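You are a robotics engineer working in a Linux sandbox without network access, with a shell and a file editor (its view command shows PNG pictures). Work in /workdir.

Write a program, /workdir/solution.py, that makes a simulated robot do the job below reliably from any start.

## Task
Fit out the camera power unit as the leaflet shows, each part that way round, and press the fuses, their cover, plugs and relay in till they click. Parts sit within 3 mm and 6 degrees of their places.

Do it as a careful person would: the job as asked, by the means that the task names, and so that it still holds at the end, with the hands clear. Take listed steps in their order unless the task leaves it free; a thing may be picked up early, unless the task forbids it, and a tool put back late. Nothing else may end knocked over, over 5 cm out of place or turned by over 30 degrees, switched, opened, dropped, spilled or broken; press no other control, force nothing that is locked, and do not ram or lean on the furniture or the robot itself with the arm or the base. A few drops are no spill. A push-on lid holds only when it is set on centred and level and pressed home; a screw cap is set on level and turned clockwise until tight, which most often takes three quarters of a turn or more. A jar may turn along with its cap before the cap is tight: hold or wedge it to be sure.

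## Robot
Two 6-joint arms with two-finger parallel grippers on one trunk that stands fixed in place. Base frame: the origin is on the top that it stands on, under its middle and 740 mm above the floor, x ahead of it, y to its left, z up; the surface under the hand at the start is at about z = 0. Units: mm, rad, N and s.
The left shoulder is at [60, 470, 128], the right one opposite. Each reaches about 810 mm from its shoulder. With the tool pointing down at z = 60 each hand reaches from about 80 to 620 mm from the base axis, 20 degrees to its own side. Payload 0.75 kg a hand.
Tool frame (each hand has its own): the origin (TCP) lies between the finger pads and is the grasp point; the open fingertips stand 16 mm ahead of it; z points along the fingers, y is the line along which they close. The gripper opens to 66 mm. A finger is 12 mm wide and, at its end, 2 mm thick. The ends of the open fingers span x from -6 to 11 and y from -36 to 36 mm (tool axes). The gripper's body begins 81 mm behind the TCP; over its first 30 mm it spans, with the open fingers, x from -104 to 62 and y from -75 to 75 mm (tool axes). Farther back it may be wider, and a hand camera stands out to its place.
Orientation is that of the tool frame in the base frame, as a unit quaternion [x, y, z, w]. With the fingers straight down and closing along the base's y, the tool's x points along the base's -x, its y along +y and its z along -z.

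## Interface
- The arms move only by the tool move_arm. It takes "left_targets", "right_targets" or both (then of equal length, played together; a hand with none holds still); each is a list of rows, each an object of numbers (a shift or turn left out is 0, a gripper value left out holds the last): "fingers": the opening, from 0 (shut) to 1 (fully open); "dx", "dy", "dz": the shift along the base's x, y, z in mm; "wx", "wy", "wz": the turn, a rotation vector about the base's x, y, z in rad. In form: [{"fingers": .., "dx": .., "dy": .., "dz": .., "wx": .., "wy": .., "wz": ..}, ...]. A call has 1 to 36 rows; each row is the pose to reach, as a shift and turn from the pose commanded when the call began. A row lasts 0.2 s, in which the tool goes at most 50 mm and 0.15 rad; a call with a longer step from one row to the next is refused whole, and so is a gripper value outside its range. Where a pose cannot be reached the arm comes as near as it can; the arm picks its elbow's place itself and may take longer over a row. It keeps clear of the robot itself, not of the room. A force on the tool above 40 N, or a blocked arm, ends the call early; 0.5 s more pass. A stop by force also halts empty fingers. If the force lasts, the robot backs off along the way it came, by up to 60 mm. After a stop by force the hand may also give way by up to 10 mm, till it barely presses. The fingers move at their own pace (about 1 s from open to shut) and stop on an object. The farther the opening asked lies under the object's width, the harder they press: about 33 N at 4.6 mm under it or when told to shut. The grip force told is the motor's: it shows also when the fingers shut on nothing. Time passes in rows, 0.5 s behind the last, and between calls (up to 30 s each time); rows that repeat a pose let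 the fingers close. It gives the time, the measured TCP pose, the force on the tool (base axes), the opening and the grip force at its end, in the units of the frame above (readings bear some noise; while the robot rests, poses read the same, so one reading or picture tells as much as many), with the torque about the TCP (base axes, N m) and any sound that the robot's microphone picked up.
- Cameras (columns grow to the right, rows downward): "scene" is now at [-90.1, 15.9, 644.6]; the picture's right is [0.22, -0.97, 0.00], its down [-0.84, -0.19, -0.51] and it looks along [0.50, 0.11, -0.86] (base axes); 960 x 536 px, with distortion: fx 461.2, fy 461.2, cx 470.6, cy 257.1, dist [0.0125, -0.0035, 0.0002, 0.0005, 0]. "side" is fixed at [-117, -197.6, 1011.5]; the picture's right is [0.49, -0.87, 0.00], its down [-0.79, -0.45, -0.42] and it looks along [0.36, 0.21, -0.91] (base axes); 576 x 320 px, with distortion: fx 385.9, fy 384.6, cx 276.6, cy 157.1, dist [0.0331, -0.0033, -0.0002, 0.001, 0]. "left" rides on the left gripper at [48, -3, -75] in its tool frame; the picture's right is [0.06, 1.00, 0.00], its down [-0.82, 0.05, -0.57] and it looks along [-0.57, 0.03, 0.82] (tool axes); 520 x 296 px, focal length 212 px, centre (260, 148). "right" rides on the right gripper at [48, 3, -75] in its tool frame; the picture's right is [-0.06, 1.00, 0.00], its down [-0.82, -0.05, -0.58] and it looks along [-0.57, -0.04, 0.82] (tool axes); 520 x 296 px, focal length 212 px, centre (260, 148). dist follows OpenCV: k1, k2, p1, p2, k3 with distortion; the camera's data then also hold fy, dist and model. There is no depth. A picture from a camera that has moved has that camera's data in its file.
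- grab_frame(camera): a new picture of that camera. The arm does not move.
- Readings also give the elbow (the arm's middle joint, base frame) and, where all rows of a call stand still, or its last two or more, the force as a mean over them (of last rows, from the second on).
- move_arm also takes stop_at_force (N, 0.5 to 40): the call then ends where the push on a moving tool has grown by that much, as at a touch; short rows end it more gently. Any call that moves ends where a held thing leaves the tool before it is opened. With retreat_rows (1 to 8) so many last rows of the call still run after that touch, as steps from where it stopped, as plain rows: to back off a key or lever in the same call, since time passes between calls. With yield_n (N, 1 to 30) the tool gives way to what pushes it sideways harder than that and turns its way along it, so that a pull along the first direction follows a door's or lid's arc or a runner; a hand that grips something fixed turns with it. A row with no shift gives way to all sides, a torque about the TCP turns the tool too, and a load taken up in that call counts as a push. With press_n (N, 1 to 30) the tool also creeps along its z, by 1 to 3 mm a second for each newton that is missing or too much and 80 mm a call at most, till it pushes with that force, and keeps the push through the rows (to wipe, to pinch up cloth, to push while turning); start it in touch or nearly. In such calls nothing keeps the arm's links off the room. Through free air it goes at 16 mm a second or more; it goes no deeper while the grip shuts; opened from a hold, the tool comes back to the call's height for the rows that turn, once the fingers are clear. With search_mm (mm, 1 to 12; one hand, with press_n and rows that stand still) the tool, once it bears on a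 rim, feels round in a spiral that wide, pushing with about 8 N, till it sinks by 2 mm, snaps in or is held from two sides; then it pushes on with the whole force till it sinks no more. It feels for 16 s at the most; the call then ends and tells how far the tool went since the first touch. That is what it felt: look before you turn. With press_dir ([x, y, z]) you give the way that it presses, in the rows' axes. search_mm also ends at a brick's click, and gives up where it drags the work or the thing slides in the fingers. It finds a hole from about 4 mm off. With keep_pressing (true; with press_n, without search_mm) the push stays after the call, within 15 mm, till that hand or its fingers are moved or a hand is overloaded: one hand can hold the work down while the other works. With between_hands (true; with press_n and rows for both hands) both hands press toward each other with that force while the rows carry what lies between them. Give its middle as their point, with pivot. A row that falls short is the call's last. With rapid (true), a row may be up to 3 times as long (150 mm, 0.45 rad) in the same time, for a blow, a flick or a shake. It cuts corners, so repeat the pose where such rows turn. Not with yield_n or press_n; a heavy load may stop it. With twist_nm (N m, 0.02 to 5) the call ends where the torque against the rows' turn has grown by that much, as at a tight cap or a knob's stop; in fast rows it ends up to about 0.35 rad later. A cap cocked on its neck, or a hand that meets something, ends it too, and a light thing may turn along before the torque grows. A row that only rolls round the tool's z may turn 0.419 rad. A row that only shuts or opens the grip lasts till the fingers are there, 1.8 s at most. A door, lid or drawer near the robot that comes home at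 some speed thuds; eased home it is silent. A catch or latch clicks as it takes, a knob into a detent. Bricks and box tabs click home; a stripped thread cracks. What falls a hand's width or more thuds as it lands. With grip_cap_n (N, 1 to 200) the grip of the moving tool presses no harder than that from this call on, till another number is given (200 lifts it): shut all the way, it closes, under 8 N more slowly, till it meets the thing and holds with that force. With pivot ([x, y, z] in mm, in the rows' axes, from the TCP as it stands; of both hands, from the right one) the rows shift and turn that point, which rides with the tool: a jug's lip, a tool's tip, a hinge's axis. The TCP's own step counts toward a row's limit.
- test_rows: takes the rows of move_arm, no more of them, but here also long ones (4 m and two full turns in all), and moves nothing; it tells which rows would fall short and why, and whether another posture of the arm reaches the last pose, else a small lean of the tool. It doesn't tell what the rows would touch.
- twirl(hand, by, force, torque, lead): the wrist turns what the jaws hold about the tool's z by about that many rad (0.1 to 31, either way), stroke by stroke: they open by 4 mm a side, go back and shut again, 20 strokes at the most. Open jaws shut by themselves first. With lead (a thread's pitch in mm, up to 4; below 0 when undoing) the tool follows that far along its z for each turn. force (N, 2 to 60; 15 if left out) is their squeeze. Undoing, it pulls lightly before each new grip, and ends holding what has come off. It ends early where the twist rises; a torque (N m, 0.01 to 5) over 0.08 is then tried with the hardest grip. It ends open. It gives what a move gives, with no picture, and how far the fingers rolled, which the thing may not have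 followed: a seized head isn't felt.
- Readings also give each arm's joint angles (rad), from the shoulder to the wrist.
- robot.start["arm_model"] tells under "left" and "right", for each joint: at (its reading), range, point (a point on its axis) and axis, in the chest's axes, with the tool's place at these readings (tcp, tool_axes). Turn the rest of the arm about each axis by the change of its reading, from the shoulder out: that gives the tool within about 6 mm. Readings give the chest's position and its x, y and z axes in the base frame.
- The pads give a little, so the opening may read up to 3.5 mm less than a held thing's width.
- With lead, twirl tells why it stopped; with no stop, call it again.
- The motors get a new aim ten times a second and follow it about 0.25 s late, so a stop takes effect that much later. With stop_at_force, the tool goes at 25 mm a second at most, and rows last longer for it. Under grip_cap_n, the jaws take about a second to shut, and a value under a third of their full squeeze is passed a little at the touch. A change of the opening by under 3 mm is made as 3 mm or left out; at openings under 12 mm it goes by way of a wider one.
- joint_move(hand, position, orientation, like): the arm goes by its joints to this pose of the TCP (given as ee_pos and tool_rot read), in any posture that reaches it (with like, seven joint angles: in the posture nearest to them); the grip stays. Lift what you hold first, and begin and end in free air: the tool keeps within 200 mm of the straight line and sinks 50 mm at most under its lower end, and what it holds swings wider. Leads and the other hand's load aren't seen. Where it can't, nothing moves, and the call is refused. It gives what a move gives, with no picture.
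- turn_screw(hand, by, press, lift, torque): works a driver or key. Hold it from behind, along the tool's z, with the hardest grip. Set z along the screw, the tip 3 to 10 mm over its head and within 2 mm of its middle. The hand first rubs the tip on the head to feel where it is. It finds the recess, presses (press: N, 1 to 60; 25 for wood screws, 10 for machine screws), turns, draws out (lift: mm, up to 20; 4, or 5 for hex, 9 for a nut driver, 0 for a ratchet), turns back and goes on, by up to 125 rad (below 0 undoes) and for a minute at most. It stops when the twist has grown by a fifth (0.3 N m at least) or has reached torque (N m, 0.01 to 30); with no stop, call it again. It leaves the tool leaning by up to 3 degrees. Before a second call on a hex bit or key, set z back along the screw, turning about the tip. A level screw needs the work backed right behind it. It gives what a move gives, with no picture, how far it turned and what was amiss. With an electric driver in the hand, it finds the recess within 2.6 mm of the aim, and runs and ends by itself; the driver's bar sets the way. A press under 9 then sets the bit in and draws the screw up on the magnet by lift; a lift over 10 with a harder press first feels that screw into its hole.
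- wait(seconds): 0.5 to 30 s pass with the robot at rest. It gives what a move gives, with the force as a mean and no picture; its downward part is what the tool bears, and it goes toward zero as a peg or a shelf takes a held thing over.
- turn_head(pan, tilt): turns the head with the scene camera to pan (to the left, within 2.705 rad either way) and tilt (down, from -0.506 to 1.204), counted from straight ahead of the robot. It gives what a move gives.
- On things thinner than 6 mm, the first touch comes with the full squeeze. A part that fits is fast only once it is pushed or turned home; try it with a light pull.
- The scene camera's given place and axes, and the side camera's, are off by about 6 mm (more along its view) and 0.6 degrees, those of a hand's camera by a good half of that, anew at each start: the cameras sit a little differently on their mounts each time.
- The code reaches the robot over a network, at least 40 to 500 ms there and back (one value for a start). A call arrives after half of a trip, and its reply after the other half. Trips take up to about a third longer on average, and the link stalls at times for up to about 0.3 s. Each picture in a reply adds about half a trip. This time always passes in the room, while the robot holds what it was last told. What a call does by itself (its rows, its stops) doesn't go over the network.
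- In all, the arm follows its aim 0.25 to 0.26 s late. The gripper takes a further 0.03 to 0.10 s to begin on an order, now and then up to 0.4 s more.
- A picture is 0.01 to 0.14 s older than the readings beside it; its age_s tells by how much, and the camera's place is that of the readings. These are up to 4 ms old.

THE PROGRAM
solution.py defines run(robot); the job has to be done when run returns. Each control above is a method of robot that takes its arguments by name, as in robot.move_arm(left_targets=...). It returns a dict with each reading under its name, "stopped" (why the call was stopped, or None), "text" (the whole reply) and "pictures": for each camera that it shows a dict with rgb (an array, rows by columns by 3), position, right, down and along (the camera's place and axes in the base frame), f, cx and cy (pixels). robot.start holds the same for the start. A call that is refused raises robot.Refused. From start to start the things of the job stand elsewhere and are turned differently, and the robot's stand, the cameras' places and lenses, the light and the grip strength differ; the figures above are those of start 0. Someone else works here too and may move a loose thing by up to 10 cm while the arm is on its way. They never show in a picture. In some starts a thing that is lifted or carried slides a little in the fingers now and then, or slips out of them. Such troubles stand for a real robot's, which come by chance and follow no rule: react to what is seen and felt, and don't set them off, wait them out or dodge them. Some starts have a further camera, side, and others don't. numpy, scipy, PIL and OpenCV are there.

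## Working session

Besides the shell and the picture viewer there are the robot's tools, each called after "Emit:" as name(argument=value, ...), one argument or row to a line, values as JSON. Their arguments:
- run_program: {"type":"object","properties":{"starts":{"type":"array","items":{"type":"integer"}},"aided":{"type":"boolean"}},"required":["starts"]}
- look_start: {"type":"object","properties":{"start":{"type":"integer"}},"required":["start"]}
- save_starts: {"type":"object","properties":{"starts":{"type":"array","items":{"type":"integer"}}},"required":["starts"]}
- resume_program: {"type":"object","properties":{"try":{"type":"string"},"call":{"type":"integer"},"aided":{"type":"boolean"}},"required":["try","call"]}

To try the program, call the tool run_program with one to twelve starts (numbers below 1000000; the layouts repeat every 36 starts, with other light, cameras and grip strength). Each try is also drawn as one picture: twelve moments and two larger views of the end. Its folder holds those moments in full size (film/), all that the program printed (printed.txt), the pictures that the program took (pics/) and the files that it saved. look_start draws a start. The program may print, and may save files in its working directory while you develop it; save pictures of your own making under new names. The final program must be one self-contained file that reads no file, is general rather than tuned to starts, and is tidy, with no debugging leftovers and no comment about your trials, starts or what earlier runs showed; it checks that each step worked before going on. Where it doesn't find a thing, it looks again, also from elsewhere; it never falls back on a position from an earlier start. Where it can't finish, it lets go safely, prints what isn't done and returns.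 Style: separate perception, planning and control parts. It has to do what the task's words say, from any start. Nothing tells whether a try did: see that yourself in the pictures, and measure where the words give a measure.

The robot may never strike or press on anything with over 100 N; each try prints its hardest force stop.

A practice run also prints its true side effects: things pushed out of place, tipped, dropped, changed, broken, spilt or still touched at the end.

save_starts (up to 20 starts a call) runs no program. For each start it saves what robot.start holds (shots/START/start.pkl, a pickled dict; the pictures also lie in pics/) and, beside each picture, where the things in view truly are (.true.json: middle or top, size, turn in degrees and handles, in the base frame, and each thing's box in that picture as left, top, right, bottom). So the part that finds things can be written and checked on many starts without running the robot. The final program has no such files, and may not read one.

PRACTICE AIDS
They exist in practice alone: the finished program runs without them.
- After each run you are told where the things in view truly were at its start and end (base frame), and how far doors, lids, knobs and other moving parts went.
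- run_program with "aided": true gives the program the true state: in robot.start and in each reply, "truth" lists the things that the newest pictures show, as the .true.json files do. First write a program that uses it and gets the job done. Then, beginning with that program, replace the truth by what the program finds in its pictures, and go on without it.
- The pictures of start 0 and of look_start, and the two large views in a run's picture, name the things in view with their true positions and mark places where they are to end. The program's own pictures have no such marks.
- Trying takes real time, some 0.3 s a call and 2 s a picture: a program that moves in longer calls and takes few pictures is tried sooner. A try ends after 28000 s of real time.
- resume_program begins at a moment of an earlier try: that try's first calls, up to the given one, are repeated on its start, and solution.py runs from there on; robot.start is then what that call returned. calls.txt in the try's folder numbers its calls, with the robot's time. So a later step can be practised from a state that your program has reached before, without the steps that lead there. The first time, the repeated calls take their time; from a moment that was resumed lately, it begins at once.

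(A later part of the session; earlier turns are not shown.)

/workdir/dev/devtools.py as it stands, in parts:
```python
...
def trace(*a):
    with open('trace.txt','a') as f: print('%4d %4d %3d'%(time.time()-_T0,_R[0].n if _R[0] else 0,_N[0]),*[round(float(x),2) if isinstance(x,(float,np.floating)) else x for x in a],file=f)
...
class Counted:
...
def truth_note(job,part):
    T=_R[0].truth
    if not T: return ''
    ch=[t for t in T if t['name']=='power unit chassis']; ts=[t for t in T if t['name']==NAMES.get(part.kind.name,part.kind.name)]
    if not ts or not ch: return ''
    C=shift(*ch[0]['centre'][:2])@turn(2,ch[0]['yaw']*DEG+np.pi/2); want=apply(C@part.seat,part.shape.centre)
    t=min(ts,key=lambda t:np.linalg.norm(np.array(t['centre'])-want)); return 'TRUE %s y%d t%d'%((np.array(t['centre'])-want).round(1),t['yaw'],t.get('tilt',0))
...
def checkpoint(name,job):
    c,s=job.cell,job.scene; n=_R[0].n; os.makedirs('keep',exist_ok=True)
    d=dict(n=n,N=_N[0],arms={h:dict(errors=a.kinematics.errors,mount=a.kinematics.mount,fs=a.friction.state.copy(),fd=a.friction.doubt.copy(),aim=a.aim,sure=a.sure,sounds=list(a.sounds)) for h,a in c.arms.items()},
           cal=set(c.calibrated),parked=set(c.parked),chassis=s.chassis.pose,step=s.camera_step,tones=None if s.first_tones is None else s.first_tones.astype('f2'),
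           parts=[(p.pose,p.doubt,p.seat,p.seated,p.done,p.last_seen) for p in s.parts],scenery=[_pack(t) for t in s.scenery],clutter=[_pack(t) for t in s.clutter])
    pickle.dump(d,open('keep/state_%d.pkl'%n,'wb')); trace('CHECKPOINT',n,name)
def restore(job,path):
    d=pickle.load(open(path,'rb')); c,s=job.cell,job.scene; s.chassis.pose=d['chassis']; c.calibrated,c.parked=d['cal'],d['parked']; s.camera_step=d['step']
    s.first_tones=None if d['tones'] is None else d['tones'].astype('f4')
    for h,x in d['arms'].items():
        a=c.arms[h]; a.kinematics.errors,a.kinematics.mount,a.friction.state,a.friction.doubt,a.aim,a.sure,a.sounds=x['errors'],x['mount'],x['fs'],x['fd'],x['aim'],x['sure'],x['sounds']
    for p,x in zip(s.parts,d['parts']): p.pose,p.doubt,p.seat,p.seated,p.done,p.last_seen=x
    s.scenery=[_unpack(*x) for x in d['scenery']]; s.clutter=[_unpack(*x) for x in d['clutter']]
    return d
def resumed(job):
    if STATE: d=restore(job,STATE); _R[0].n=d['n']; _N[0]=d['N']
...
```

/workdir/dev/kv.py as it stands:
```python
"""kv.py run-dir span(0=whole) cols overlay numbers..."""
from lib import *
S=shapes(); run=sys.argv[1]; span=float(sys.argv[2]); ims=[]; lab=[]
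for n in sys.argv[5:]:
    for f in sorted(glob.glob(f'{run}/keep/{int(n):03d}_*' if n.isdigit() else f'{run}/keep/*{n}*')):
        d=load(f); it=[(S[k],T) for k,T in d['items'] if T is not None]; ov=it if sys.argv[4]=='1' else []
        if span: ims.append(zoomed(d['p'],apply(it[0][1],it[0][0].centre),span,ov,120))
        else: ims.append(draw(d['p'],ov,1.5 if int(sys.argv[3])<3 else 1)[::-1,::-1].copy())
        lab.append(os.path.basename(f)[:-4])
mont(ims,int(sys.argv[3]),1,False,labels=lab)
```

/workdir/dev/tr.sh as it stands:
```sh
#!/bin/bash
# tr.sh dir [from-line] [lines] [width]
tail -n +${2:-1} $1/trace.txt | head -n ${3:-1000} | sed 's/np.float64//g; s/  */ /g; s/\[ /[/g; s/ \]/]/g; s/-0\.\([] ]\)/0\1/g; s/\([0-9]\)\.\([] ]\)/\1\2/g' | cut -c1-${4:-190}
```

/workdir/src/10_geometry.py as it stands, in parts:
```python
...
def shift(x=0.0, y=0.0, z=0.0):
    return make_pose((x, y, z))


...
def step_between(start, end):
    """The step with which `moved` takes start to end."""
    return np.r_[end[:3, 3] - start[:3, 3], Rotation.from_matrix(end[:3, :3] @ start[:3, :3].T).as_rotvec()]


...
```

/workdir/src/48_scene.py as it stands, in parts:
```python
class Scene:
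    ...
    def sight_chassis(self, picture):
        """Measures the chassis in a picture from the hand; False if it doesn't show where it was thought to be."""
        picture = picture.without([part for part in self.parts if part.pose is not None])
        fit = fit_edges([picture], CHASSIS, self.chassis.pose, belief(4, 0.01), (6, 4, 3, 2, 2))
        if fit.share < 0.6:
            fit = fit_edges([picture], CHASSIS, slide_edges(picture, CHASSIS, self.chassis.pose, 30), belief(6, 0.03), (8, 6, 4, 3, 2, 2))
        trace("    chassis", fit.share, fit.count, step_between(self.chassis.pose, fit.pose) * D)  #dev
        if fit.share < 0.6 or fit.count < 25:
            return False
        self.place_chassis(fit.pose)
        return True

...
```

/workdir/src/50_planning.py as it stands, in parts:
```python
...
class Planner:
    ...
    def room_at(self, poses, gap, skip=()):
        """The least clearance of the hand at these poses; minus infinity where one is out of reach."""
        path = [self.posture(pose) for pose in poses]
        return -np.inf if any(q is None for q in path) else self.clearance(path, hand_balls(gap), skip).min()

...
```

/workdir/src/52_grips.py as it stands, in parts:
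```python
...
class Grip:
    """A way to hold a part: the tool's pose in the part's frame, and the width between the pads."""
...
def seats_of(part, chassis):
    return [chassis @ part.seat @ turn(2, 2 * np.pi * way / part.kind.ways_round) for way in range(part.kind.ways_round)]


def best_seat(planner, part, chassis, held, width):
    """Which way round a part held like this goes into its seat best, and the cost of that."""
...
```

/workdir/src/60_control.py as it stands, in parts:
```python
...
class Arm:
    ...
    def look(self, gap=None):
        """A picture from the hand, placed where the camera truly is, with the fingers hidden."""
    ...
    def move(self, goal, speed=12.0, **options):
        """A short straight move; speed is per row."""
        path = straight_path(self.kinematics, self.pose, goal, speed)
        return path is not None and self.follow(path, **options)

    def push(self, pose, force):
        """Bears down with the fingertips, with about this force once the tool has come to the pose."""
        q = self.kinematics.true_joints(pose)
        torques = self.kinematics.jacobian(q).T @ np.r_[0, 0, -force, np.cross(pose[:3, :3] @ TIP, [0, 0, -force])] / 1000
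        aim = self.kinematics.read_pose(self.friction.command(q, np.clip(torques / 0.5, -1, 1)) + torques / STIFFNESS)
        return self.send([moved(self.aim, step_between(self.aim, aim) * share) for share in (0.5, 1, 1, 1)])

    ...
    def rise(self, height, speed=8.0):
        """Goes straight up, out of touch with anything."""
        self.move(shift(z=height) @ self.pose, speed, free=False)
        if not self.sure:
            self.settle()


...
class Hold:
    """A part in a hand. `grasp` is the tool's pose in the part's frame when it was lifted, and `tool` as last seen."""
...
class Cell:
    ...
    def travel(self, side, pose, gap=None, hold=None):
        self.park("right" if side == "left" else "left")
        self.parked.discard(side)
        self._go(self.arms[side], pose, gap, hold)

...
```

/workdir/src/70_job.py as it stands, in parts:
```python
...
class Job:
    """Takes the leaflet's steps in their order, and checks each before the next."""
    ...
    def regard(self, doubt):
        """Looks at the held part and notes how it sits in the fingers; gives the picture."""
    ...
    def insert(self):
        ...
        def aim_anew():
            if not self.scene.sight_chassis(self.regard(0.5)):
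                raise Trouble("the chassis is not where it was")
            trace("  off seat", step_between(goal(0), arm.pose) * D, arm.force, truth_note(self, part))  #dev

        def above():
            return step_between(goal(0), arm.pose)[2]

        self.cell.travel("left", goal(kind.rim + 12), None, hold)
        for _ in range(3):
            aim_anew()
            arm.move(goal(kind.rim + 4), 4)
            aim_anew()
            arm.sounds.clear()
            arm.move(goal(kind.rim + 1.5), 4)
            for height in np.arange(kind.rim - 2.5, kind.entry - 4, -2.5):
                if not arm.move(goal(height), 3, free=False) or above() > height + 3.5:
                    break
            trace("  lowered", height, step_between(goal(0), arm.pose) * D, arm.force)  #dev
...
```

```bash
cd /workdir; cat src/52_grips.py src/20_kinematics.py
```

```text
@dataclass
class Grip:
    """A way to hold a part: the tool's pose in the part's frame, and the width between the pads."""
    pose: np.ndarray
    width: float
    depth: float
    cost: float
    fitting: bool


def grips_on(kind, pose):
    """The ways to hold a part that lies like this; with the fitting ones it can be put into its seat."""
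    low, high = kind.shape.low[0], kind.shape.high[0]
    centre = (low + high) / 2 if kind.small else kind.shape.centre
    upward = int(abs(pose[2, :3]).argmax())
    up = np.eye(3)[upward] * np.sign(pose[2, upward])
    grips = []
    for across in (axis for axis in range(3) if axis != upward and kind.shape.size[axis] < FULL_GAP - 8):
        width = kind.shape.size[across]
        for closing in (np.eye(3)[across], -np.eye(3)[across]):
            along = np.cross(closing, up)
            length, height = abs(along) @ (high - low), abs(up) @ (high - low)
            frame = make_pose(np.where(closing, kind.shape.centre, centre), np.c_[along, closing, up])
            awkward = 0.0 if across == 1 else 1.0 if across == 0 else 2.0 + 20 / height
            full = min(kind.grip_depth, height - 0.3)
            for depth in (full, 0.65 * full):
                tilts = [(tilt, -0.5 * depth * np.tan(tilt * DEG), up[2] > 0) for tilt in (0, -15, 15, -30, 30, 40)]
                if along[2] < 0:
                    tilts += [(tilt, max(-length / 2 + 3.5, -length / 2 + 0.35 * depth), True) for tilt in (-50, -44)]
                for tilt, forward, fitting in tilts:
                    tool = turn(1, tilt * DEG) @ DOWN
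                    corners = apply(tool, TIP_CORNERS)
                    lowest = corners[corners[:, 2].argmin()]
                    anchor = lowest[0] if tilt < -40 else corners[:, 0].mean()
                    tool = shift(forward - anchor, 0, height / 2 - depth - lowest[2]) @ tool
                    lean = 0.1 * (tilt + 50) if tilt < -40 else abs(tilt) / 25
                    grips.append(Grip(frame @ tool, width, depth, awkward + lean + 2 * (depth < full), fitting))
    return sorted(grips, key=lambda grip: grip.cost)


def opening_for(planner, part, pose, grip):
    """The widest useful opening with which the hand comes down over the part unhindered, and its clearance."""
    tool = pose @ grip.pose
    best = (-np.inf, 0.0)
    for slack in (7.0, 4.0, 2.5):
        gap = min(grip.width + 2 * slack, FULL_GAP)
        room = planner.room_at([tool, shift(z=grip.depth + 8) @ tool], gap, [part])
        best = max(best, (min(room, 1.5), gap))
        if room > 1.5 or room < -6:
            break
    return best[::-1]


def seats_of(part, chassis):
    return [chassis @ part.seat @ turn(2, 2 * np.pi * way / part.kind.ways_round) for way in range(part.kind.ways_round)]


def best_seat(planner, part, chassis, held, width):
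    """Which way round a part held like this goes into its seat best, and the cost of that."""
    options = []
    for way, seat in enumerate(seats_of(part, chassis)):
        tool = seat @ held
        poses = [shift(z=height) @ tool for height in (part.kind.entry, part.kind.rim + 20)]
        room = planner.room_at(poses, min(width + 8, FULL_GAP), [part])
        if room > -0.5:
            options.append((strain(planner.posture(poses[0])) + max(0, 1 - room / 2), way))
    return min(options, default=(np.inf, None))[::-1]


@dataclass
class Move:
    """One handling of a part: into its seat, or, where it has a place, onto the table."""
    side: str
    grip: Grip
    gap: float
    cost: float
    place: np.ndarray = None


def picks(planner, side, part, pose, fitting):
    """The moves that can begin on a part at this pose, about the cheapest first."""
    for grip in grips_on(part.kind, pose):
        q = planner.posture(pose @ grip.pose)
        if q is not None and (grip.fitting or not fitting):
            gap, room = opening_for(planner, part, pose, grip)
            if room > -2.5:
                yield Move(side, grip, gap, grip.cost + strain(q) + 2 * (1.5 - room) + max(0, 14 + grip.width - gap) / 8)


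def fitting_move(planner, part, pose, chassis):
    """The best way for the left hand to take the part from this pose straight into its seat."""
    best = None
    for move in picks(planner, "left", part, pose, True):
        if best is not None and move.grip.cost >= best.cost:
            break
        move.cost += best_seat(planner, part, chassis, move.grip.pose, move.grip.width)[1]
        if move.cost < (np.inf if best is None else best.cost):
            best = move
    return best


def free_spots(things, part, chassis):
    """Places on the table with room round them, those near the chassis and between the arms first."""
    spots = np.mgrid[120:441:20, -220:421:20, 5:6].reshape(3, -1).T.astype(float)
    reach = np.linalg.norm(part.shape.size) / 2
    spots = spots[clearances(things, spots, np.full(len(spots), reach)) > 18]
    return spots[np.argsort(np.linalg.norm(spots - (chassis[:3, 3] + [-60, -90, 0]), axis=1))] * [1, 1, 0]


def staging_move(planners, sides, part, chassis):
    """A move that lays the part down where the left hand can take it for its seat, or at least can take it."""
    moves = [move for side in sides for move in picks(planners[side], side, part, part.pose, False)]
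    moves = sorted((move for move in moves if move.grip.cost < 8), key=lambda move: move.cost)[:6]
    if not moves:
        return None
    upward = int(abs(part.pose[2, :3]).argmax())
    up = np.eye(3)[upward] * np.sign(part.pose[2, upward])
    flat = resting(part.shape, make_pose(rotation=Rotation.align_vectors([[0, 0, 1]], [up])[0].as_matrix()))
    spots, left = free_spots(planners["left"].scene.things([part]), part, chassis), planners["left"]
    for final in (True, False):
        best = None
        for rank, spot in enumerate(spots):
            for yaw in np.arange(12) * 30 * DEG:
                place = shift(*spot) @ turn(2, yaw) @ flat
                able = [move for move in moves if (final or move.side == "right")
                        and planners[move.side].posture(place @ move.grip.pose) is not None]
                if not able:
                    continue
                onward = fitting_move(left, part, place, chassis) if final else next(picks(left, "left", part, place, False), None)
                for move in able if onward else ():
                    planner = planners[move.side]
                    cost = move.cost + onward.cost + strain(planner.posture(place @ move.grip.pose)) + 0.01 * rank
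                    if (best is None or cost < best.cost) and opening_for(planner, part, place, move.grip)[1] >= 1.5:
                        best = Move(move.side, move.grip, move.gap, cost, place)
            if best is not None and best.cost - moves[0].cost < 1.0 + 0.05 * rank:
                break
        if best is not None:
            return best
    return None


def next_move(planners, sides, part, chassis):
    """The part's next handling by one of these hands: straight into its seat if that is easy, else by way of the table."""
    move = fitting_move(planners["left"], part, part.pose, chassis) if "left" in sides else None
    if move is None or move.cost > 3:
        return staging_move(planners, sides, part, chassis) or move
    return move


def pressing_tool(planner, part, seat, q):
    """The tool's pose in the part's frame, and its opening, with both fingertips side by side on the part's top."""
    lengthwise = turn(2, 0.0 if part.shape.size[1] >= part.shape.size[0] else np.pi / 2)
    gap = min(0.45 * part.shape.size[:2].max(), 50.0)

    def cost(tool):
        joints = planner.posture(seat @ tool)
        if joints is None:
            return np.inf
        return strain(joints) + 0.2 * abs(joints - q).max() + max(0, 3 - planner.room_at([seat @ tool], gap, [part]))

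    return min((shift(z=part.shape.size[2]) @ lengthwise @ turn(2, yaw) @ DOWN @ shift(*-TIP) for yaw in (0, np.pi)), key=cost), gap

JOINT_LIMITS = np.array([[-3.05, 3.05], [-1.8, 1.22], [0.035, 3.1], [-3.05, 3.05], [-1.83, 2.19], [-3.05, 3.05]])
UPPER_ARM, FOREARM, HAND = np.array([59.55, 0.0, 300.0]), 300.0, 199.74
FLANGE = turn(1, np.pi / 2)
FULL_GAP = 66.0


class Kinematics:
    """One arm: where its motors say the tool is, and where the tool truly is once the errors are known.

    The errors are six joint offsets, the give of four joints under gravity, a step of the
    tool on the wrist and a step of the arm's foot.
    """

    ERROR_SIZES = np.r_[0.03, 0.03, 0.03, 0.06, 0.05, 0.06, 0.001, 0.002, 0.008, 0.008,
                        1.0, 1.0, 1.5, 0.006, 0.006, 0.006, 1.0, 1.0, 1.0, 0.002, 0.002, 0.002]
    USUAL_ERRORS = np.r_[np.zeros(6), 0.0, -0.002, -0.007, -0.005, np.zeros(12)]

    def __init__(self, side):
        self.sign = -1 if side == "left" else 1
        self.foot = shift(60.0, -470.0 * self.sign, 127.9)
        along, right = unit(np.array([-0.575, -0.0342 * self.sign, 0.8175])), np.array([-0.06 * self.sign, 0.998, 0.0])
        right = unit(right - along * (right @ along))
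        self.read_mount = make_pose((48.0, 2.8 * self.sign, -74.9 + 0.6 * (self.sign > 0)),
                                    np.c_[right, np.cross(along, right), along])
        self.mount = self.read_mount
        self.errors = self.USUAL_ERRORS

    def frames(self, q):
        """The poses of the six joints and of the tool."""
        steps = (turn(2, self.sign * q[0]), turn(1, q[1]), shift(*UPPER_ARM) @ turn(1, q[2] - np.pi / 2),
                 shift(FOREARM) @ turn(0, self.sign * q[3]), turn(1, q[4]), turn(0, self.sign * q[5]),
                 shift(HAND) @ FLANGE)
        frames = [self.foot @ steps[0]]
        for step in steps[1:]:
            frames.append(frames[-1] @ step)
        return frames

    def read_pose(self, q):
        return self.frames(q)[-1]

    def jacobian(self, q):
        frames = np.array(self.frames(q))
        axes = frames[range(6), :3, (2, 1, 1, 0, 1, 0)] * np.array([self.sign, 1, 1, self.sign, 1, self.sign])[:, None]
        return np.c_[np.cross(axes, frames[6, :3, 3] - frames[:6, :3, 3]), axes].T

    def read_joints(self, pose):
        """The joint angles, elbow up and wrist bent down, at which this pose is read; None out of reach."""
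        wrist = pose[:3, 3] - HAND * pose[:3, 2] - self.foot[:3, 3]
        reach, upper, crook = np.linalg.norm(wrist), np.linalg.norm(UPPER_ARM), np.arctan2(UPPER_ARM[0], UPPER_ARM[2])
        if not 20 < reach < upper + FOREARM:
            return None
        shoulder = np.arccos(wrist[2] / reach) - crook
        shoulder -= np.arccos((upper ** 2 + reach ** 2 - FOREARM ** 2) / (2 * upper * reach))
        elbow = np.pi + crook - np.arccos((upper ** 2 + FOREARM ** 2 - reach ** 2) / (2 * upper * FOREARM))
        hand = (turn(2, heading(wrist)) @ turn(1, shoulder + elbow - np.pi / 2)).T @ pose @ FLANGE.T
        return np.array([self.sign * heading(wrist), shoulder, elbow, self.sign * np.arctan2(hand[1, 0], -hand[2, 0]),
                         np.arccos(np.clip(hand[0, 0], -1, 1)), self.sign * np.arctan2(hand[0, 1], hand[0, 2])])

    @staticmethod
    def weight_torques(q):
        """About what gravity puts on each joint, in N m."""
        slope = q[1] + q[2] - np.pi / 2
        to_elbow, to_wrist = 0.3 * np.sin(q[1]) + 0.06 * np.cos(q[1]), 0.3 * np.cos(slope)
        hand = 0.79 * (np.cos(slope) * np.cos(q[4]) - np.sin(slope) * np.cos(q[3]) * np.sin(q[4]))
        roll = -0.79 * np.cos(slope) * np.sin(q[3]) * np.sin(q[4])
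        pitch = 0.79 * (np.cos(slope) * np.cos(q[3]) * np.cos(q[4]) - np.sin(slope) * np.sin(q[4]))
        return np.array([0.0, 23.3 * to_elbow + 13.7 * to_wrist + hand, 13.7 * to_wrist + hand, roll, pitch, 0.0])

    def _joint_errors(self, q, errors):
        return errors[:6] + np.r_[0, errors[6:10], 0] * self.weight_torques(q)

    def true_pose(self, q, errors=None):
        errors = self.errors if errors is None else errors
        arm = inverse(self.foot) @ self.read_pose(q + self._joint_errors(q, errors))
        return moved(self.foot, errors[16:]) @ arm @ moved(np.eye(4), errors[10:16])

    def true_joints(self, pose):
        """The joint readings at which the tool truly has this pose; None out of reach."""
        arm = inverse(moved(self.foot, self.errors[16:])) @ pose @ inverse(moved(np.eye(4), self.errors[10:16]))
        q = self.read_joints(self.foot @ arm)
        if q is None:
            return None
        return q - self._joint_errors(q - self._joint_errors(q, self.errors), self.errors)

    def move_foot(self, change):
        self.errors = np.r_[self.errors[:16], step_between(self.foot, change @ moved(self.foot, self.errors[16:]))]
```

```bash
cd /workdir; sed -n '156,162p;218,222p;288,292p' runs/019_start0/calls.txt | cut -c1-200; ls runs/019_start0/keep | grep state; cd dev; python3 kv.py ../runs/019_start0 45 4 1 30 31 32 33 42 43 44 45 59 60 61 62
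```

```text
156 402.3 s move_arm
157 403.8 s move_arm
158 405.3 s move_arm
159 422.6 s move_arm
160 422.7 s grab_frame
161 424.4 s move_arm
162 426.3 s move_arm
218 527.8 s move_arm
219 529.5 s move_arm
220 546.4 s move_arm
221 546.5 s grab_frame
222 548.2 s move_arm
288 706.3 s move_arm
289 707.8 s move_arm
290 724.7 s move_arm
291 724.8 s grab_frame
292 726.5 s move_arm
state_0.pkl
state_179.pkl
state_194.pkl
state_239.pkl
state_312.pkl
state_314.pkl
state_326.pkl
state_335.pkl
state_345.pkl
state_361.pkl
state_411.pkl
state_57.pkl
state_90.pkl
```

View /workdir/view/a.png

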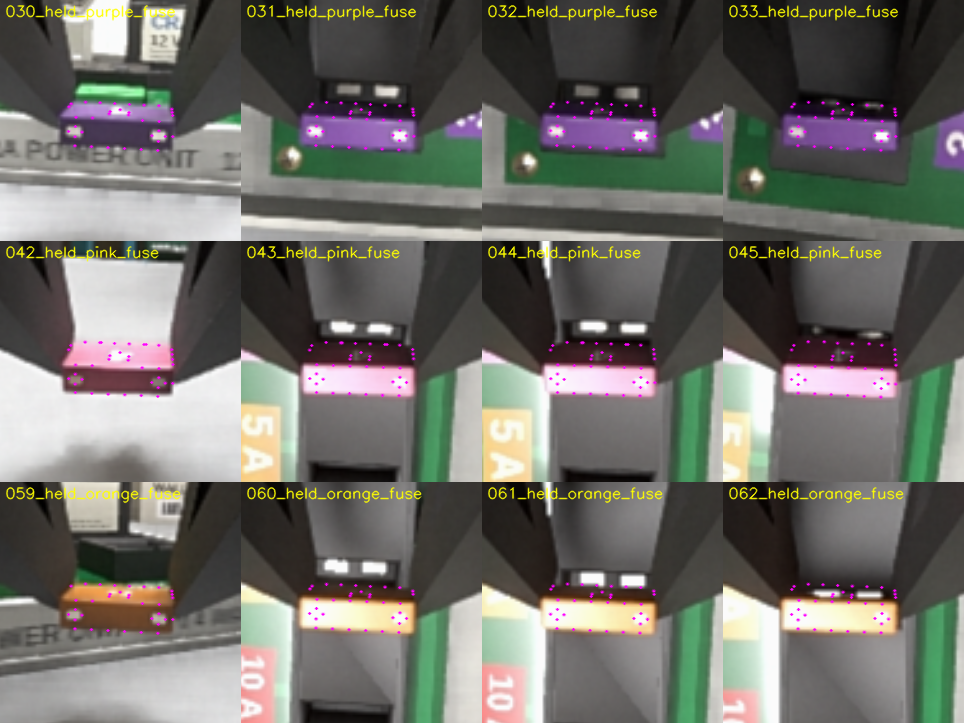

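```bash
cd /workdir; cat build.py; sed -n 1,75p src/50_planning.py; cat src/42_hand.py | sed -n 1,30p
```

```text
import sys,glob,re
"""build.py [final | experiment-file]"""
mode=sys.argv[1] if len(sys.argv)>1 else 'dev'
text=''.join(open(f).read() for f in sorted(glob.glob('/workdir/src/[1-8]*.py')))
if mode=='final':
    text=''.join(l for l in text.splitlines(True) if not l.rstrip().endswith('#dev'))
else:
    text+=open('/workdir/dev/devtools.py').read()
    if mode!='dev': text+=open(mode).read()
open('/workdir/solution.py','w').write(text.rstrip()+'\n'); compile(text,'solution.py','exec'); print(len(text.splitlines()),'lines')


# ======================================================================================
# Planning
# ======================================================================================

FINGER_SECTIONS = np.array([[0.0, -1.4, 8.6, 1.5], [3.0, -2.5, 9.2, 2.0], [35.6, -14.5, 15.3, 17.6],
                            [51.6, -20.0, 22.0, 24.0], [70.6, -27.0, 30.0, 36.0], [96.6, -27.0, 30.0, 42.0]])
TIP_CORNERS = np.array([[-1.4, 0.0, 15.2], [8.6, 0.0, 15.8]])
TIP = TIP_CORNERS.mean(0)


def finger_balls():
    """Balls (x, y, z, radius) that cover a finger, with y counted from its pad."""
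    balls = []
    for back in (0, 3, 6, 9.5, 14, 19, 25, 33, 43, 55, 68, 83):
        low, high, thick = (np.interp(back, FINGER_SECTIONS[:, 0], column) for column in FINGER_SECTIONS.T[1:])
        balls += [(x, y, 15.6 - back, 0.06 * back) for x in np.linspace(low, high, 3) for y in (0, thick)]
    return np.array(balls)


def housing_balls():
    balls = [(0, 0, z, 38) for z in (-135, -165, -200)]
    for low, high in (((-22, -75, -111), (22, 75, -81)), ((-104, -21, -135), (-60, 21, -92)), ((26, -18, -100), (62, 18, -66))):
        axes = [np.linspace(start, end, int((end - start) / 19) + 2) for start, end in zip(low, high)]
        balls += [(*point, 4) for point in np.stack(np.meshgrid(*axes), -1).reshape(-1, 3)]
    return np.array(balls)


FINGER_BALLS, HOUSING_BALLS = finger_balls(), housing_balls()


def hand_balls(gap):
    fingers = FINGER_BALLS + [0, gap / 2, 0, 0]
    return np.vstack([fingers, fingers * [1, -1, 1, 1], HOUSING_BALLS])


def load_balls(shape, grip):
    """Balls that cover a held part, in the tool's frame."""
    axes = [np.linspace(low, high, int((high - low) / 14) + 2) for low, high in shape.bounds.T]
    points = apply(inverse(grip), np.stack(np.meshgrid(*axes), -1).reshape(-1, 3))
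    return np.c_[points, np.ones(len(points))]


def clearances(things, points, radii):
    """How far each ball keeps off the things, up to 30 mm."""
    least = np.full(len(points), 30.0)
    low, high = points.min(0) - 80, points.max(0) + 80
    for thing in things:
        corners = apply(thing.pose, thing.shape.corners)
        if np.all(corners.max(0) > low) and np.all(corners.min(0) < high):
            local, bounds = apply(inverse(thing.pose), points), thing.shape.bounds
            near = np.flatnonzero(np.maximum(bounds[0] - local, local - bounds[1]).max(1) - radii < 30 + thing.doubt)
            least[near] = np.minimum(least[near], thing.shape.distances(local[near]) - radii[near] - thing.doubt)
    return least


def strain(q):
    """A cost of a posture: it grows toward the joints' limits and a straight wrist or elbow, and is infinite beyond."""
    if q is None or q[4] < 0.25 or q[2] < 0.5 or np.any(abs(q - JOINT_LIMITS.mean(1)) > np.ptp(JOINT_LIMITS, axis=1) / 2 - 0.05):
        return np.inf
    return 3 * max(0, 0.7 - q[4]) + 2 * max(0, 0.9 - q[2]) + 2 * max(0, q[2] - 2.6) + 2 * max(0, abs(q[5]) - 2.7)


def straight_path(kinematics, start, end, speed):
    """The joint readings along a straight move that starts and ends slowly; None where the arm can't follow."""
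    step = step_between(start, end)
    rows = int(1.5 * max(np.linalg.norm(step[:3]), 300 * np.linalg.norm(step[3:])) / speed) + 1
    path = [kinematics.true_joints(moved(start, step * share)) for share in eased(rows)]
    if any(q is None for q in path) or (rows > 1 and abs(np.diff(path, axis=0)).max() > 0.6):
        return None
    return path


class Planner:

FINGER_OUTLINE = np.array([[-18.0, 4.6, -30.0], [-1.4, -0.05, 15.0], [8.6, 0.2, 15.8], [15.3, 17.6, -20.0]])
FINGER_BULK = (np.array([[-27.0, 7.0, -55.0], [18.0, 24.0, -36.0], [22.0, 5.0, -36.0], [20.0, 30.0, -55.0]]),
               np.array([[x, y, z] for x, z in ((23.0, -38.0), (30.0, -52.0), (-27.0, -55.0), (10.0, -70.0)) for y in (7, 36)]))


def both_fingers(points, gap):
    return [(points + [0, gap / 2, 0]) * [1, side, 1] for side in (-1, 1)]


def finger_edges(picture, gap, pose):
    points, tangents, sides = [], [], []
    for side, outline in zip((-1, 1), both_fingers(FINGER_OUTLINE, gap)):
        for start, end, shares in zip(outline, outline[1:], (np.linspace(0.1, 0.93, 14), np.linspace(0.25, 0.75, 6),
                                                              np.linspace(0.06, 0.9, 14))):
            points += [start + (end - start) * share for share in shares]
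            tangents += [unit(end - start)] * len(shares)
            sides += [side] * len(shares)
    points = np.array(points)
    tangents = picture.project(apply(pose, points + tangents))[0] - picture.project(apply(pose, points))[0]
    normals = unit(tangents[:, ::-1] * [1, -1]) * np.array(sides)[:, None]
    return Edges(points, normals, tangents, np.tile([90.0, 0, 0], (len(points), 1)))


def find_mount(pictures, gap, read_mount):
    """Where the camera sits on the tool, from the open fingers, which stand still while all else blurs away."""
    still = Picture(np.mean([picture.colours for picture in pictures], axis=0), pictures[0].focal, pictures[0].centre, read_mount)
    steps = np.mgrid[-14:15, -10:11, -12:13:3].reshape(3, -1).T @ read_mount[:3, :3].T
    edges = finger_edges(still, gap, np.eye(4))
    pixels = still.project(edges.points + steps[:, None])[0]
```

```bash
cd /workdir; python3 - <<'E'
import re
p='dev/devtools.py'; s=open(p).read()
s=s.replace("""    pickle.dump(d,open('keep/state_%d.pkl'%n,'wb'))""","""    h=job.hold; d['hold']=h and (h.arm.side,s.parts.index(h.part),(h.grip.pose,h.grip.width,h.grip.depth,h.grip.cost,h.grip.fitting),h.origin,h.grasp,h.tool)
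    pickle.dump(d,open('keep/state_%d.pkl'%n,'wb'))""")
s=s.replace("""    return d
def resumed""","""    h=d.get('hold'); job.hold=h and Hold(c.arms[h[0]],s.parts[h[1]],Grip(*h[2]),*h[3:])
    return d
def resumed""")
open(p,'w').write(s)
p='src/70_job.py'; s=open(p).read()
s=s.replace("""        self.cell.travel("left", goal(kind.rim + 12), None, hold)
""","""        self.cell.travel("left", goal(kind.rim + 12), None, hold)
        checkpoint("insert " + kind.name, self)  #dev
""")
open(p,'w').write(s)
p='src/48_scene.py'; s=open(p).read()
s=s.replace("fit.count < 25","fit.count < 12")
open(p,'w').write(s)
E
cat > dev/e20.py <<'E'

STATE='/workdir/runs/019_start0/keep/state_90.pkl'
def _ins(self):
    hold, arm, chassis = self.hold, self.left, self.scene.chassis
    part, kind = hold.part, hold.part.kind
    way = best_seat(self.cell.planners["left"], part, chassis.pose, hold.tool, hold.grip.width)[0]
    part.seat = seats_of(part, np.eye(4))[way]
    goal=lambda h,x=0,y=0: shift(x,y,h) @ chassis.pose @ part.seat @ hold.tool
    trace('grip',hold.tool.round(2).tolist(),'room',[round(self.cell.planners['left'].room_at([goal(h)],18,[part]),1) for h in (-2,0,2)])
    self.cell.travel("left", goal(kind.rim + 12), None, hold)
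    checkpoint("insert " + kind.name, self)
    def log(tag,pic=True):
        if pic: arm.look()
        trace(tag,step_between(goal(0), arm.pose) * D, arm.force, truth_note(self, part) if pic else '')
    for k in range(2):
        self.scene.sight_chassis(self.regard(0.5)); log('aim',False); arm.move(goal(kind.rim+3),4)
    for y in (0,1.5,-1.5,0):
        trace('--- y',y)
        arm.move(goal(kind.rim+0,0,y),4); arm.move(goal(7,0,y),4); log('start')
        for h in (5,3,1,-1,-3):
            arm.move(goal(h,0,y),3,free=False); log('h %d'%h)
        if y==0:
            for f in (4,8,12):
                arm.push(arm.pose,f); log('push %d'%f)
        if 'snap' in arm.sounds: break
        arm.rise(13-step_between(goal(0), arm.pose)[2],4)
    raise SystemExit
Job.insert=_ins
def run(robot):
    robot=Counted(robot); job=resumed(Job(robot))
    try: job.run()
    except SystemExit: pass
E
python3 build.py dev/e20.py
```

```text
2122 lines
```

Emit:
resume_program(
  try="runs/019_start0",
  call=90,
  aided=true,
)

```text
start 0: the program ran to its end; ended at 461 s after 132 calls; force stops 0; side effects: psu fuse purple is still touched; picture: runs/020_start0/film.png
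truly, at the start (base frame, mm): supply module middle [58.0, 185.0, 17.0], turned -68.0 degrees; backup battery middle [425.0, 315.0, 26.0], turned 66.0 degrees; purple fuse middle [262.0, -303.0, 3.0], turned 141.0 degrees; pink fuse middle [158.0, -50.0, 3.0], turned -170.0 degrees; orange fuse middle [231.0, -50.0, 3.0], turned -62.0 degrees; red fuse middle [393.0, -111.0, 3.0], turned -25.0 degrees; output plug middle [449.0, 132.0, 6.0], turned 156.0 degrees; output plug middle [346.0, -159.0, 6.0], turned -103.0 degrees; output plug middle [451.0, 37.0, 6.0], turned -66.0 degrees; output plug middle [437.0, -194.0, 6.0], turned -71.0 degrees; blue relay middle [167.0, 27.0, 14.0], turned 30.0 degrees; fuse cover middle [216.0, 313.0, 14.0], turned -138.0 degrees; fuse stand middle [278.0, -145.0, 8.0], turned -90.0 degrees; power unit chassis middle [313.0, 100.0, 11.0], turned -90.0 degrees; leaflet middle [594.0, 185.0, 133.0], turned -85.0 degrees; sensor board middle [296.0, -376.0, 23.0], turned -90.0 degrees
truly, at the end (base frame, mm): supply module middle [369.0, 160.0, 23.0], turned -90.0 degrees; backup battery middle [369.0, 41.0, 32.0], turned -90.0 degrees; purple fuse middle [296.0, 190.0, 37.0], turned -90.0 degrees; pink fuse middle [158.0, -50.0, 3.0], turned -170.0 degrees; orange fuse middle [231.0, -50.0, 3.0], turned -62.0 degrees; red fuse middle [393.0, -111.0, 3.0], turned -25.0 degrees; output plug middle [449.0, 132.0, 6.0], turned 156.0 degrees; output plug middle [346.0, -159.0, 6.0], turned -103.0 degrees; output plug middle [451.0, 37.0, 6.0], turned -66.0 degrees; output plug middle [437.0, -194.0, 6.0], turned -71.0 degrees; blue relay middle [168.0, 24.0, 14.0], turned 27.0 degrees; fuse cover middle [216.0, 313.0, 14.0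], turned -138.0 degrees; power unit chassis middle [313.0, 100.0, 11.0], turned -90.0 degrees; power board middle [296.0, -464.0, 21.0], turned -90.0 degrees; diode ring middle [380.0, -464.0, 19.0], turned -90.0 degrees; sensor board middle [296.0, -376.0, 23.0], turned -90.0 degrees
```

```bash
cd /workdir; ls runs | tail -2; d=$(ls -d runs/* | tail -1); dev/tr.sh $d 1 100 200 | sed -n '/grip/,$p'
```

```text
019_start5
020_start0
 211 148 30 grip [[0.77, -0.0, 0.64, -15.14], [-0.0, -1.0, 0.0, 0.14], [0.64, -0.0, -0.77, 22.22], [0.0, 0.0, 0.0, 1.0]] room [(-1.6), (-0.7), (1.3)]
 220 150 30 CHECKPOINT 150 insert purple fuse
 221 151 30 held 17.9 0.92 35 [0.3 0 0.1 -0.1 1 0.1] ev 0.56
 221 151 31 chassis 0.82 91 [0.3 -0.2 0.7 -0.2 -0.2 0.1]
 221 151 31 aim [0.4 0.2 22.5 1.2 0 0.1] [0.8 -2.6 3.6] 
 223 153 31 held 17.9 0.92 35 [0.3 0 0 -0.1 1 0.1] ev 0.55
 223 153 32 chassis 0.8 87 [0 0.1 0.1 -0.1 -0.1 0]
 223 153 32 aim [0.6 1.3 13.4 0.2 0 -0.2] [0.5 -3.4 4.3] 
 224 154 32 --- y 0
 226 157 32 start [-0.1 0.3 6.5 0.2 0.2 -0.2] [2.4 -5.9 6.8] TRUE [0 0 8.9] y-90 t1
 227 159 32 h 5 [-0.2 0.2 5.7 0.2 0.2 -0.2] [-1.2 -0.1 6.9] TRUE [0 0 7.9] y-90 t1
 229 161 32 h 3 [0 0.2 5.2 0.2 0.1 -0.1] [1.1 -3.3 7.8] TRUE [0 0 6.9] y-90 t1
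 230 163 32 h 1 [-0.1 0.2 3.7 0.1 -0.1 0] [2.9 -5 11.1] TRUE [0 0 5.9] y-90 t1
 232 165 32 h -1 [0 0.5 2.2 0 -0.2 -0.2] [5.5 -13.7 13.8] TRUE [0 0 3.9] y-90 t1
 234 167 32 h -3 [-0.1 0.3 2.2 0.1 -0.2 -0.1] [-9.6 14.9 11.2] TRUE [0 0 3.9] y-90 t1
 235 169 32 push 4 [-0.1 0.3 2.2 0.2 -0.2 -0.2] [-2.3 4.1 11.6] TRUE [0 0 3.9] y-90 t1
 237 171 32 push 8 [-0.1 0.2 2.2 0.2 -0.2 -0.2] [2.3 -4.2 16.9] TRUE [0 0 3.9] y-90 t1
 238 173 32 push 12 [-0.3 0.3 2.2 0.2 -0.3 -0.3] [3.7 -8.1 20.9] TRUE [0 0 3.9] y-90 t1
 240 174 32 --- y 1.5
 242 177 32 start [-0.2 1.2 6.9 0.2 -0.1 0] [-3.8 8 3.2] TRUE [0 1 8.9] y-90 t1
 243 179 32 h 5 [-0.2 0.7 5.7 0 -0.2 -0.2] [5.2 -9.1 7.1] TRUE [0 0 7.9] y-90 t1
 245 181 32 h 3 [-0.1 0.8 5.1 -0.1 -0.2 -0.2] [1.4 -5.6 8.2] TRUE [0 0 6.9] y-90 t1
 246 183 32 h 1 [-0.2 0.8 4.1 -0.2 -0.3 -0.2] [4.9 -11.1 10.2] TRUE [0 0 5.9] y-90 t1
 248 185 32 h -1 [-0.4 0.6 3.3 -0.1 -0.4 -0.1] [2.1 -4.4 11.2] TRUE [0 0 5.9] y-90 t1
 249 187 32 h -3 [-0.4 0.7 2.2 0 -0.5 -0.3] [-6 8 12.6] TRUE [0 0 4.9] y-90 t1
 251 188 32 --- y -1.5
 253 191 32 start [-0.1 -0.7 7.6 0.4 0.1 0.1] [-8.6 12.8 2.5] TRUE [0 -1 9.9] y-90 t1
 254 193 32 h 5 [0.1 -1 5 0.2 -0.1 0.3] [1.2 -1.3 5] TRUE [0 -2 6.9] y-90 t1
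 256 195 32 h 3 [0 -1.1 3.3 0 0 0] [0.4 -3.4 4.2] TRUE [0 -2 5.9] y-90 t1
 257 197 32 h 1 [-0.2 -1 2.2 0.1 0 0.1] [-4.8 9.8 4.6] TRUE [0 -1 3.9] y-90 t1
 258 199 32 h -1 [-0.3 -1.2 2 0.2 -0.2 -0.1] [4.1 -10 12.8] TRUE [0 -2 3.9] y-90 t1
 260 201 32 h -3 [-0.2 -1.2 2 0.2 -0.2 -0.1] [-4.5 3.9 12.5] TRUE [0 -2 3.9] y-90 t1
 262 202 32 --- y 0
 264 205 32 start [0.4 0.3 8.4 0 -0.3 0] [-5.8 10.9 3.3] TRUE [1 0 10.9] y-90 t5
 265 207 32 h 5 [0.1 -0.5 5.4 0.1 0 -0.1] [-5.6 7.7 5.8] TRUE [0 -1 7.9] y-90 t4
 267 209 32 h 3 [0 -0.7 4.3 0.2 0 0] [-3.8 5.4 7.2] TRUE [0 -1 6.9] y-90 t4
 268 211 32 h 1 [0.1 -0.8 4 0.2 -0.2 0.1] [-1.7 -0.4 11] TRUE [0 -1 5.9] y-90 t4
 270 213 32 h -1 [-0.1 -0.8 2.4 0.2 -0.1 0.1] [0.5 -5.7 12.8] TRUE [0 -1 4.9] y-90 t4
 271 215 32 h -3 [-0.1 -0.8 2.2 0.2 -0.1 0] [-2.4 0.4 12.7] TRUE [0 -1 4.9] y-90 t5
 273 217 32 push 4 [-0.1 -0.8 2.2 0.2 -0.1 0] [-4.5 7.1 9.9] TRUE [0 -1 4.9] y-90 t5
 275 219 32 push 8 [-0.1 -0.8 2.2 0.3 -0.1 0] [-1 3.8 15.7] TRUE [0 -1 4.9] y-90 t5
 277 221 32 push 12 [-0.2 -0.6 2.1 0.3 -0.2 -0.1] [4.4 -8.5 19.2] TRUE [0 -1 4.9] y-90 t5
```

```bash
cd /workdir; dev/tr.sh runs/019_start0 30 122 170 | grep 'located\|pick\|above\|down\|shut' | grep -A3 -B1 'pick.*fuse'; cat dev/lib.py | tail -30
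```

```text
 214 118 21 located purple fuse right score 0.7 lead 0.1 tint 0.79 0.94 51 [260.5 -305.7 2.8] [-1 0 0] was [261 -304.8 2.5]
 214 118 23 pick purple fuse right cost 0.4 gap 33.0 depth 4.7 width 19.0 [0 0 -1] staged
 217 120 23 above 0.93 26 [-0.5 0.2 -0.6 0.1 0 -0.2] like 0.7 ev 0.69
 219 123 24 down [-0.6 -0.6 0.1 -0.2 0.3 -0.1] [-5.5 -4.5 9.5]
 220 124 24 shut 17.9 [0.2 0.2 -0.3 0.1 0.1 -0.1]
 249 139 26 located purple fuse left score 0.66 lead 0.07 tint 0.95 0.96 44 [179.9 80 2.9] [-1 0 0] was [180 80 2.6]
 249 139 28 pick purple fuse left cost 0.39 gap 33.0 depth 4.7 width 19.0 [0.8 0 -0.6] 
 256 142 28 above 0.97 38 [1.8 0.2 -0.7 0 0.3 -0.5] like 0.77 ev 0.74
 258 145 29 down [0.7 -0.6 0.8 -0.5 -0.2 0.1] [1.9 5.8 5.7]
 259 146 29 shut 17.9 [0.8 -0.1 0.7 -0.1 -0.1 0]
 339 201 38 located pink fuse left score 0.68 lead 0.09 tint 0.58 0.96 64 [158.1 -52.9 3.1] [-1 0 0] was [164.3 -50.8 2.5]
 339 201 40 pick pink fuse left cost 1.5 gap 33.0 depth 4.7 width 19.0 [-0.7 -0.1 -0.7] 
 341 203 40 above 0.72 29 [0.2 0.2 0.3 0.1 0.2 -0.1] like 0.5 ev 0.61
 343 206 41 down [-0.8 -0.3 0.3 -0.1 0.1 0.1] [2 -2.4 5]
 344 207 41 shut 17.9 [-0.8 0 0.1 -0.1 0.3 0.1]
--
 421 251 50 located orange fuse right score 0.77 lead 0.13 tint 0.83 0.98 49 [230.7 -52.5 3] [-1 0 0] was [231 -52.1 2.9]
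 423 251 52 pick orange fuse right cost 1.42 gap 33.0 depth 4.7 width 19.0 [-0.1 0.2 -1] staged
 425 253 52 above 1.0 32 [0.3 0.5 -0.6 -0.1 0 0.3] like 0.67 ev 0.78
 426 256 53 down [-0.7 1.1 0.2 0.3 -0.4 0.2] [1.8 2.9 7.8]
 427 257 53 shut 17.9 [-2.7 0.7 -0.1 0.2 0 0.2]
 445 270 55 located orange fuse left score 0.66 lead 0.08 tint 0.83 0.93 51 [180 80.3 2.7] [-1 0 0] was [180 80 2.6]
 445 270 57 pick orange fuse left cost 0.79 gap 33.0 depth 4.7 width 19.0 [0.7 -0.4 -0.6] 
 452 273 57 above 0.95 37 [1.4 -0.6 -0.6 0.2 0.3 0.1] like 0.77 ev 0.75
 453 276 58 down [0.7 -1.4 0.7 0 -0.1 -0.1] [-0.9 0.2 8.2]
 454 277 58 shut 17.7 [0.9 -1 0.7 -0.1 -0.4 0]
np.set_printoptions(precision=2,suppress=True,linewidth=200)
def rgb(p): return np.clip(p.colours@np.linalg.inv(OPPONENT).T,0,255).astype('u1')[:,:,::-1]
def draw(p,items,s=2,mask=False,im=None):
    im=cv2.resize(rgb(p) if im is None else im,None,fx=s,fy=s,interpolation=cv2.INTER_CUBIC)
    if mask:
        c=cv2.findContours(cv2.resize(p.hidden.astype('u1'),None,fx=s,fy=s),cv2.RETR_LIST,cv2.CHAIN_APPROX_SIMPLE)[0]; cv2.drawContours(im,c,-1,(0,255,255),1)
    for sh,T in items:
        e=edges_as_seen(p,sh,T); uv=p.project(apply(T,e.points))[0]
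        for a,b in zip(uv-e.tangents*.6,uv+e.tangents*.6): cv2.line(im,tuple(np.int32(((a+.5)*s-.5)*16)),tuple(np.int32(((b+.5)*s-.5)*16)),(255,0,255),1,cv2.LINE_AA,4)
    return im
def trace_text(r): pass
def shapes():
    d={p.kind.name:p.shape for p in parts_in_order()}; d.update(chassis=CHASSIS,stand=STAND); return d
def load(f):
    d=pickle.load(open(f,'rb')); c=d['colours'].astype('f4')
    d['p']=Picture(c,d['focal'],d['centre'],d['pose'],np.unpackbits(d['hidden'])[:c.shape[0]*c.shape[1]].reshape(c.shape[:2])>0); return d
def zoomed(p,point,span,items=(),half=150,gain=1.0):
    px,depth=p.project(point); z=2*half/(span*p.focal/depth)
    v=Picture(p.colours,p.focal,p.centre,p.pose).crop(px,half,z); v.colours=v.colours*gain; a=rgb(v).copy()
    for sh,T in items:
        e=edges_as_seen(p,sh,T)
        for u in v.project(apply(T,e.points))[0]: cv2.circle(a,tuple(np.int32(np.clip(u,-99,999)*16)),14,(255,0,255),-1,cv2.LINE_AA,4)
    return a[::-1,::-1].copy()
def rectify(p,T,xr,yr,h,s=6,axes=(0,1,2),step=10):
    X,Y=np.meshgrid(np.arange(xr[0],xr[1],1/s),np.arange(yr[1],yr[0],-1/s)); P=np.zeros(X.shape+(3,)); P[...,axes[0]]=X; P[...,axes[1]]=Y; P[...,axes[2]]=h
    a=rgb(Picture(p.sample(p.project(apply(T,P))[0]),1,0,None)).copy()
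    if step:
        for x in range(int(np.ceil(xr[0]/step))*step,int(xr[1]),step): cv2.line(a,(int((x-xr[0])*s),0),(int((x-xr[0])*s),8),(255,0,255),1); cv2.putText(a,str(x),(int((x-xr[0])*s)-8,a.shape[0]-3),0,.35,(255,0,255))
        for y in range(int(np.ceil(yr[0]/step))*step,int(yr[1]),step): cv2.line(a,(0,int((yr[1]-y)*s)),(8,int((yr[1]-y)*s)),(255,0,255),1); cv2.putText(a,str(y),(10,int((yr[1]-y)*s)+4),0,.35,(255,0,255))
    return a
```

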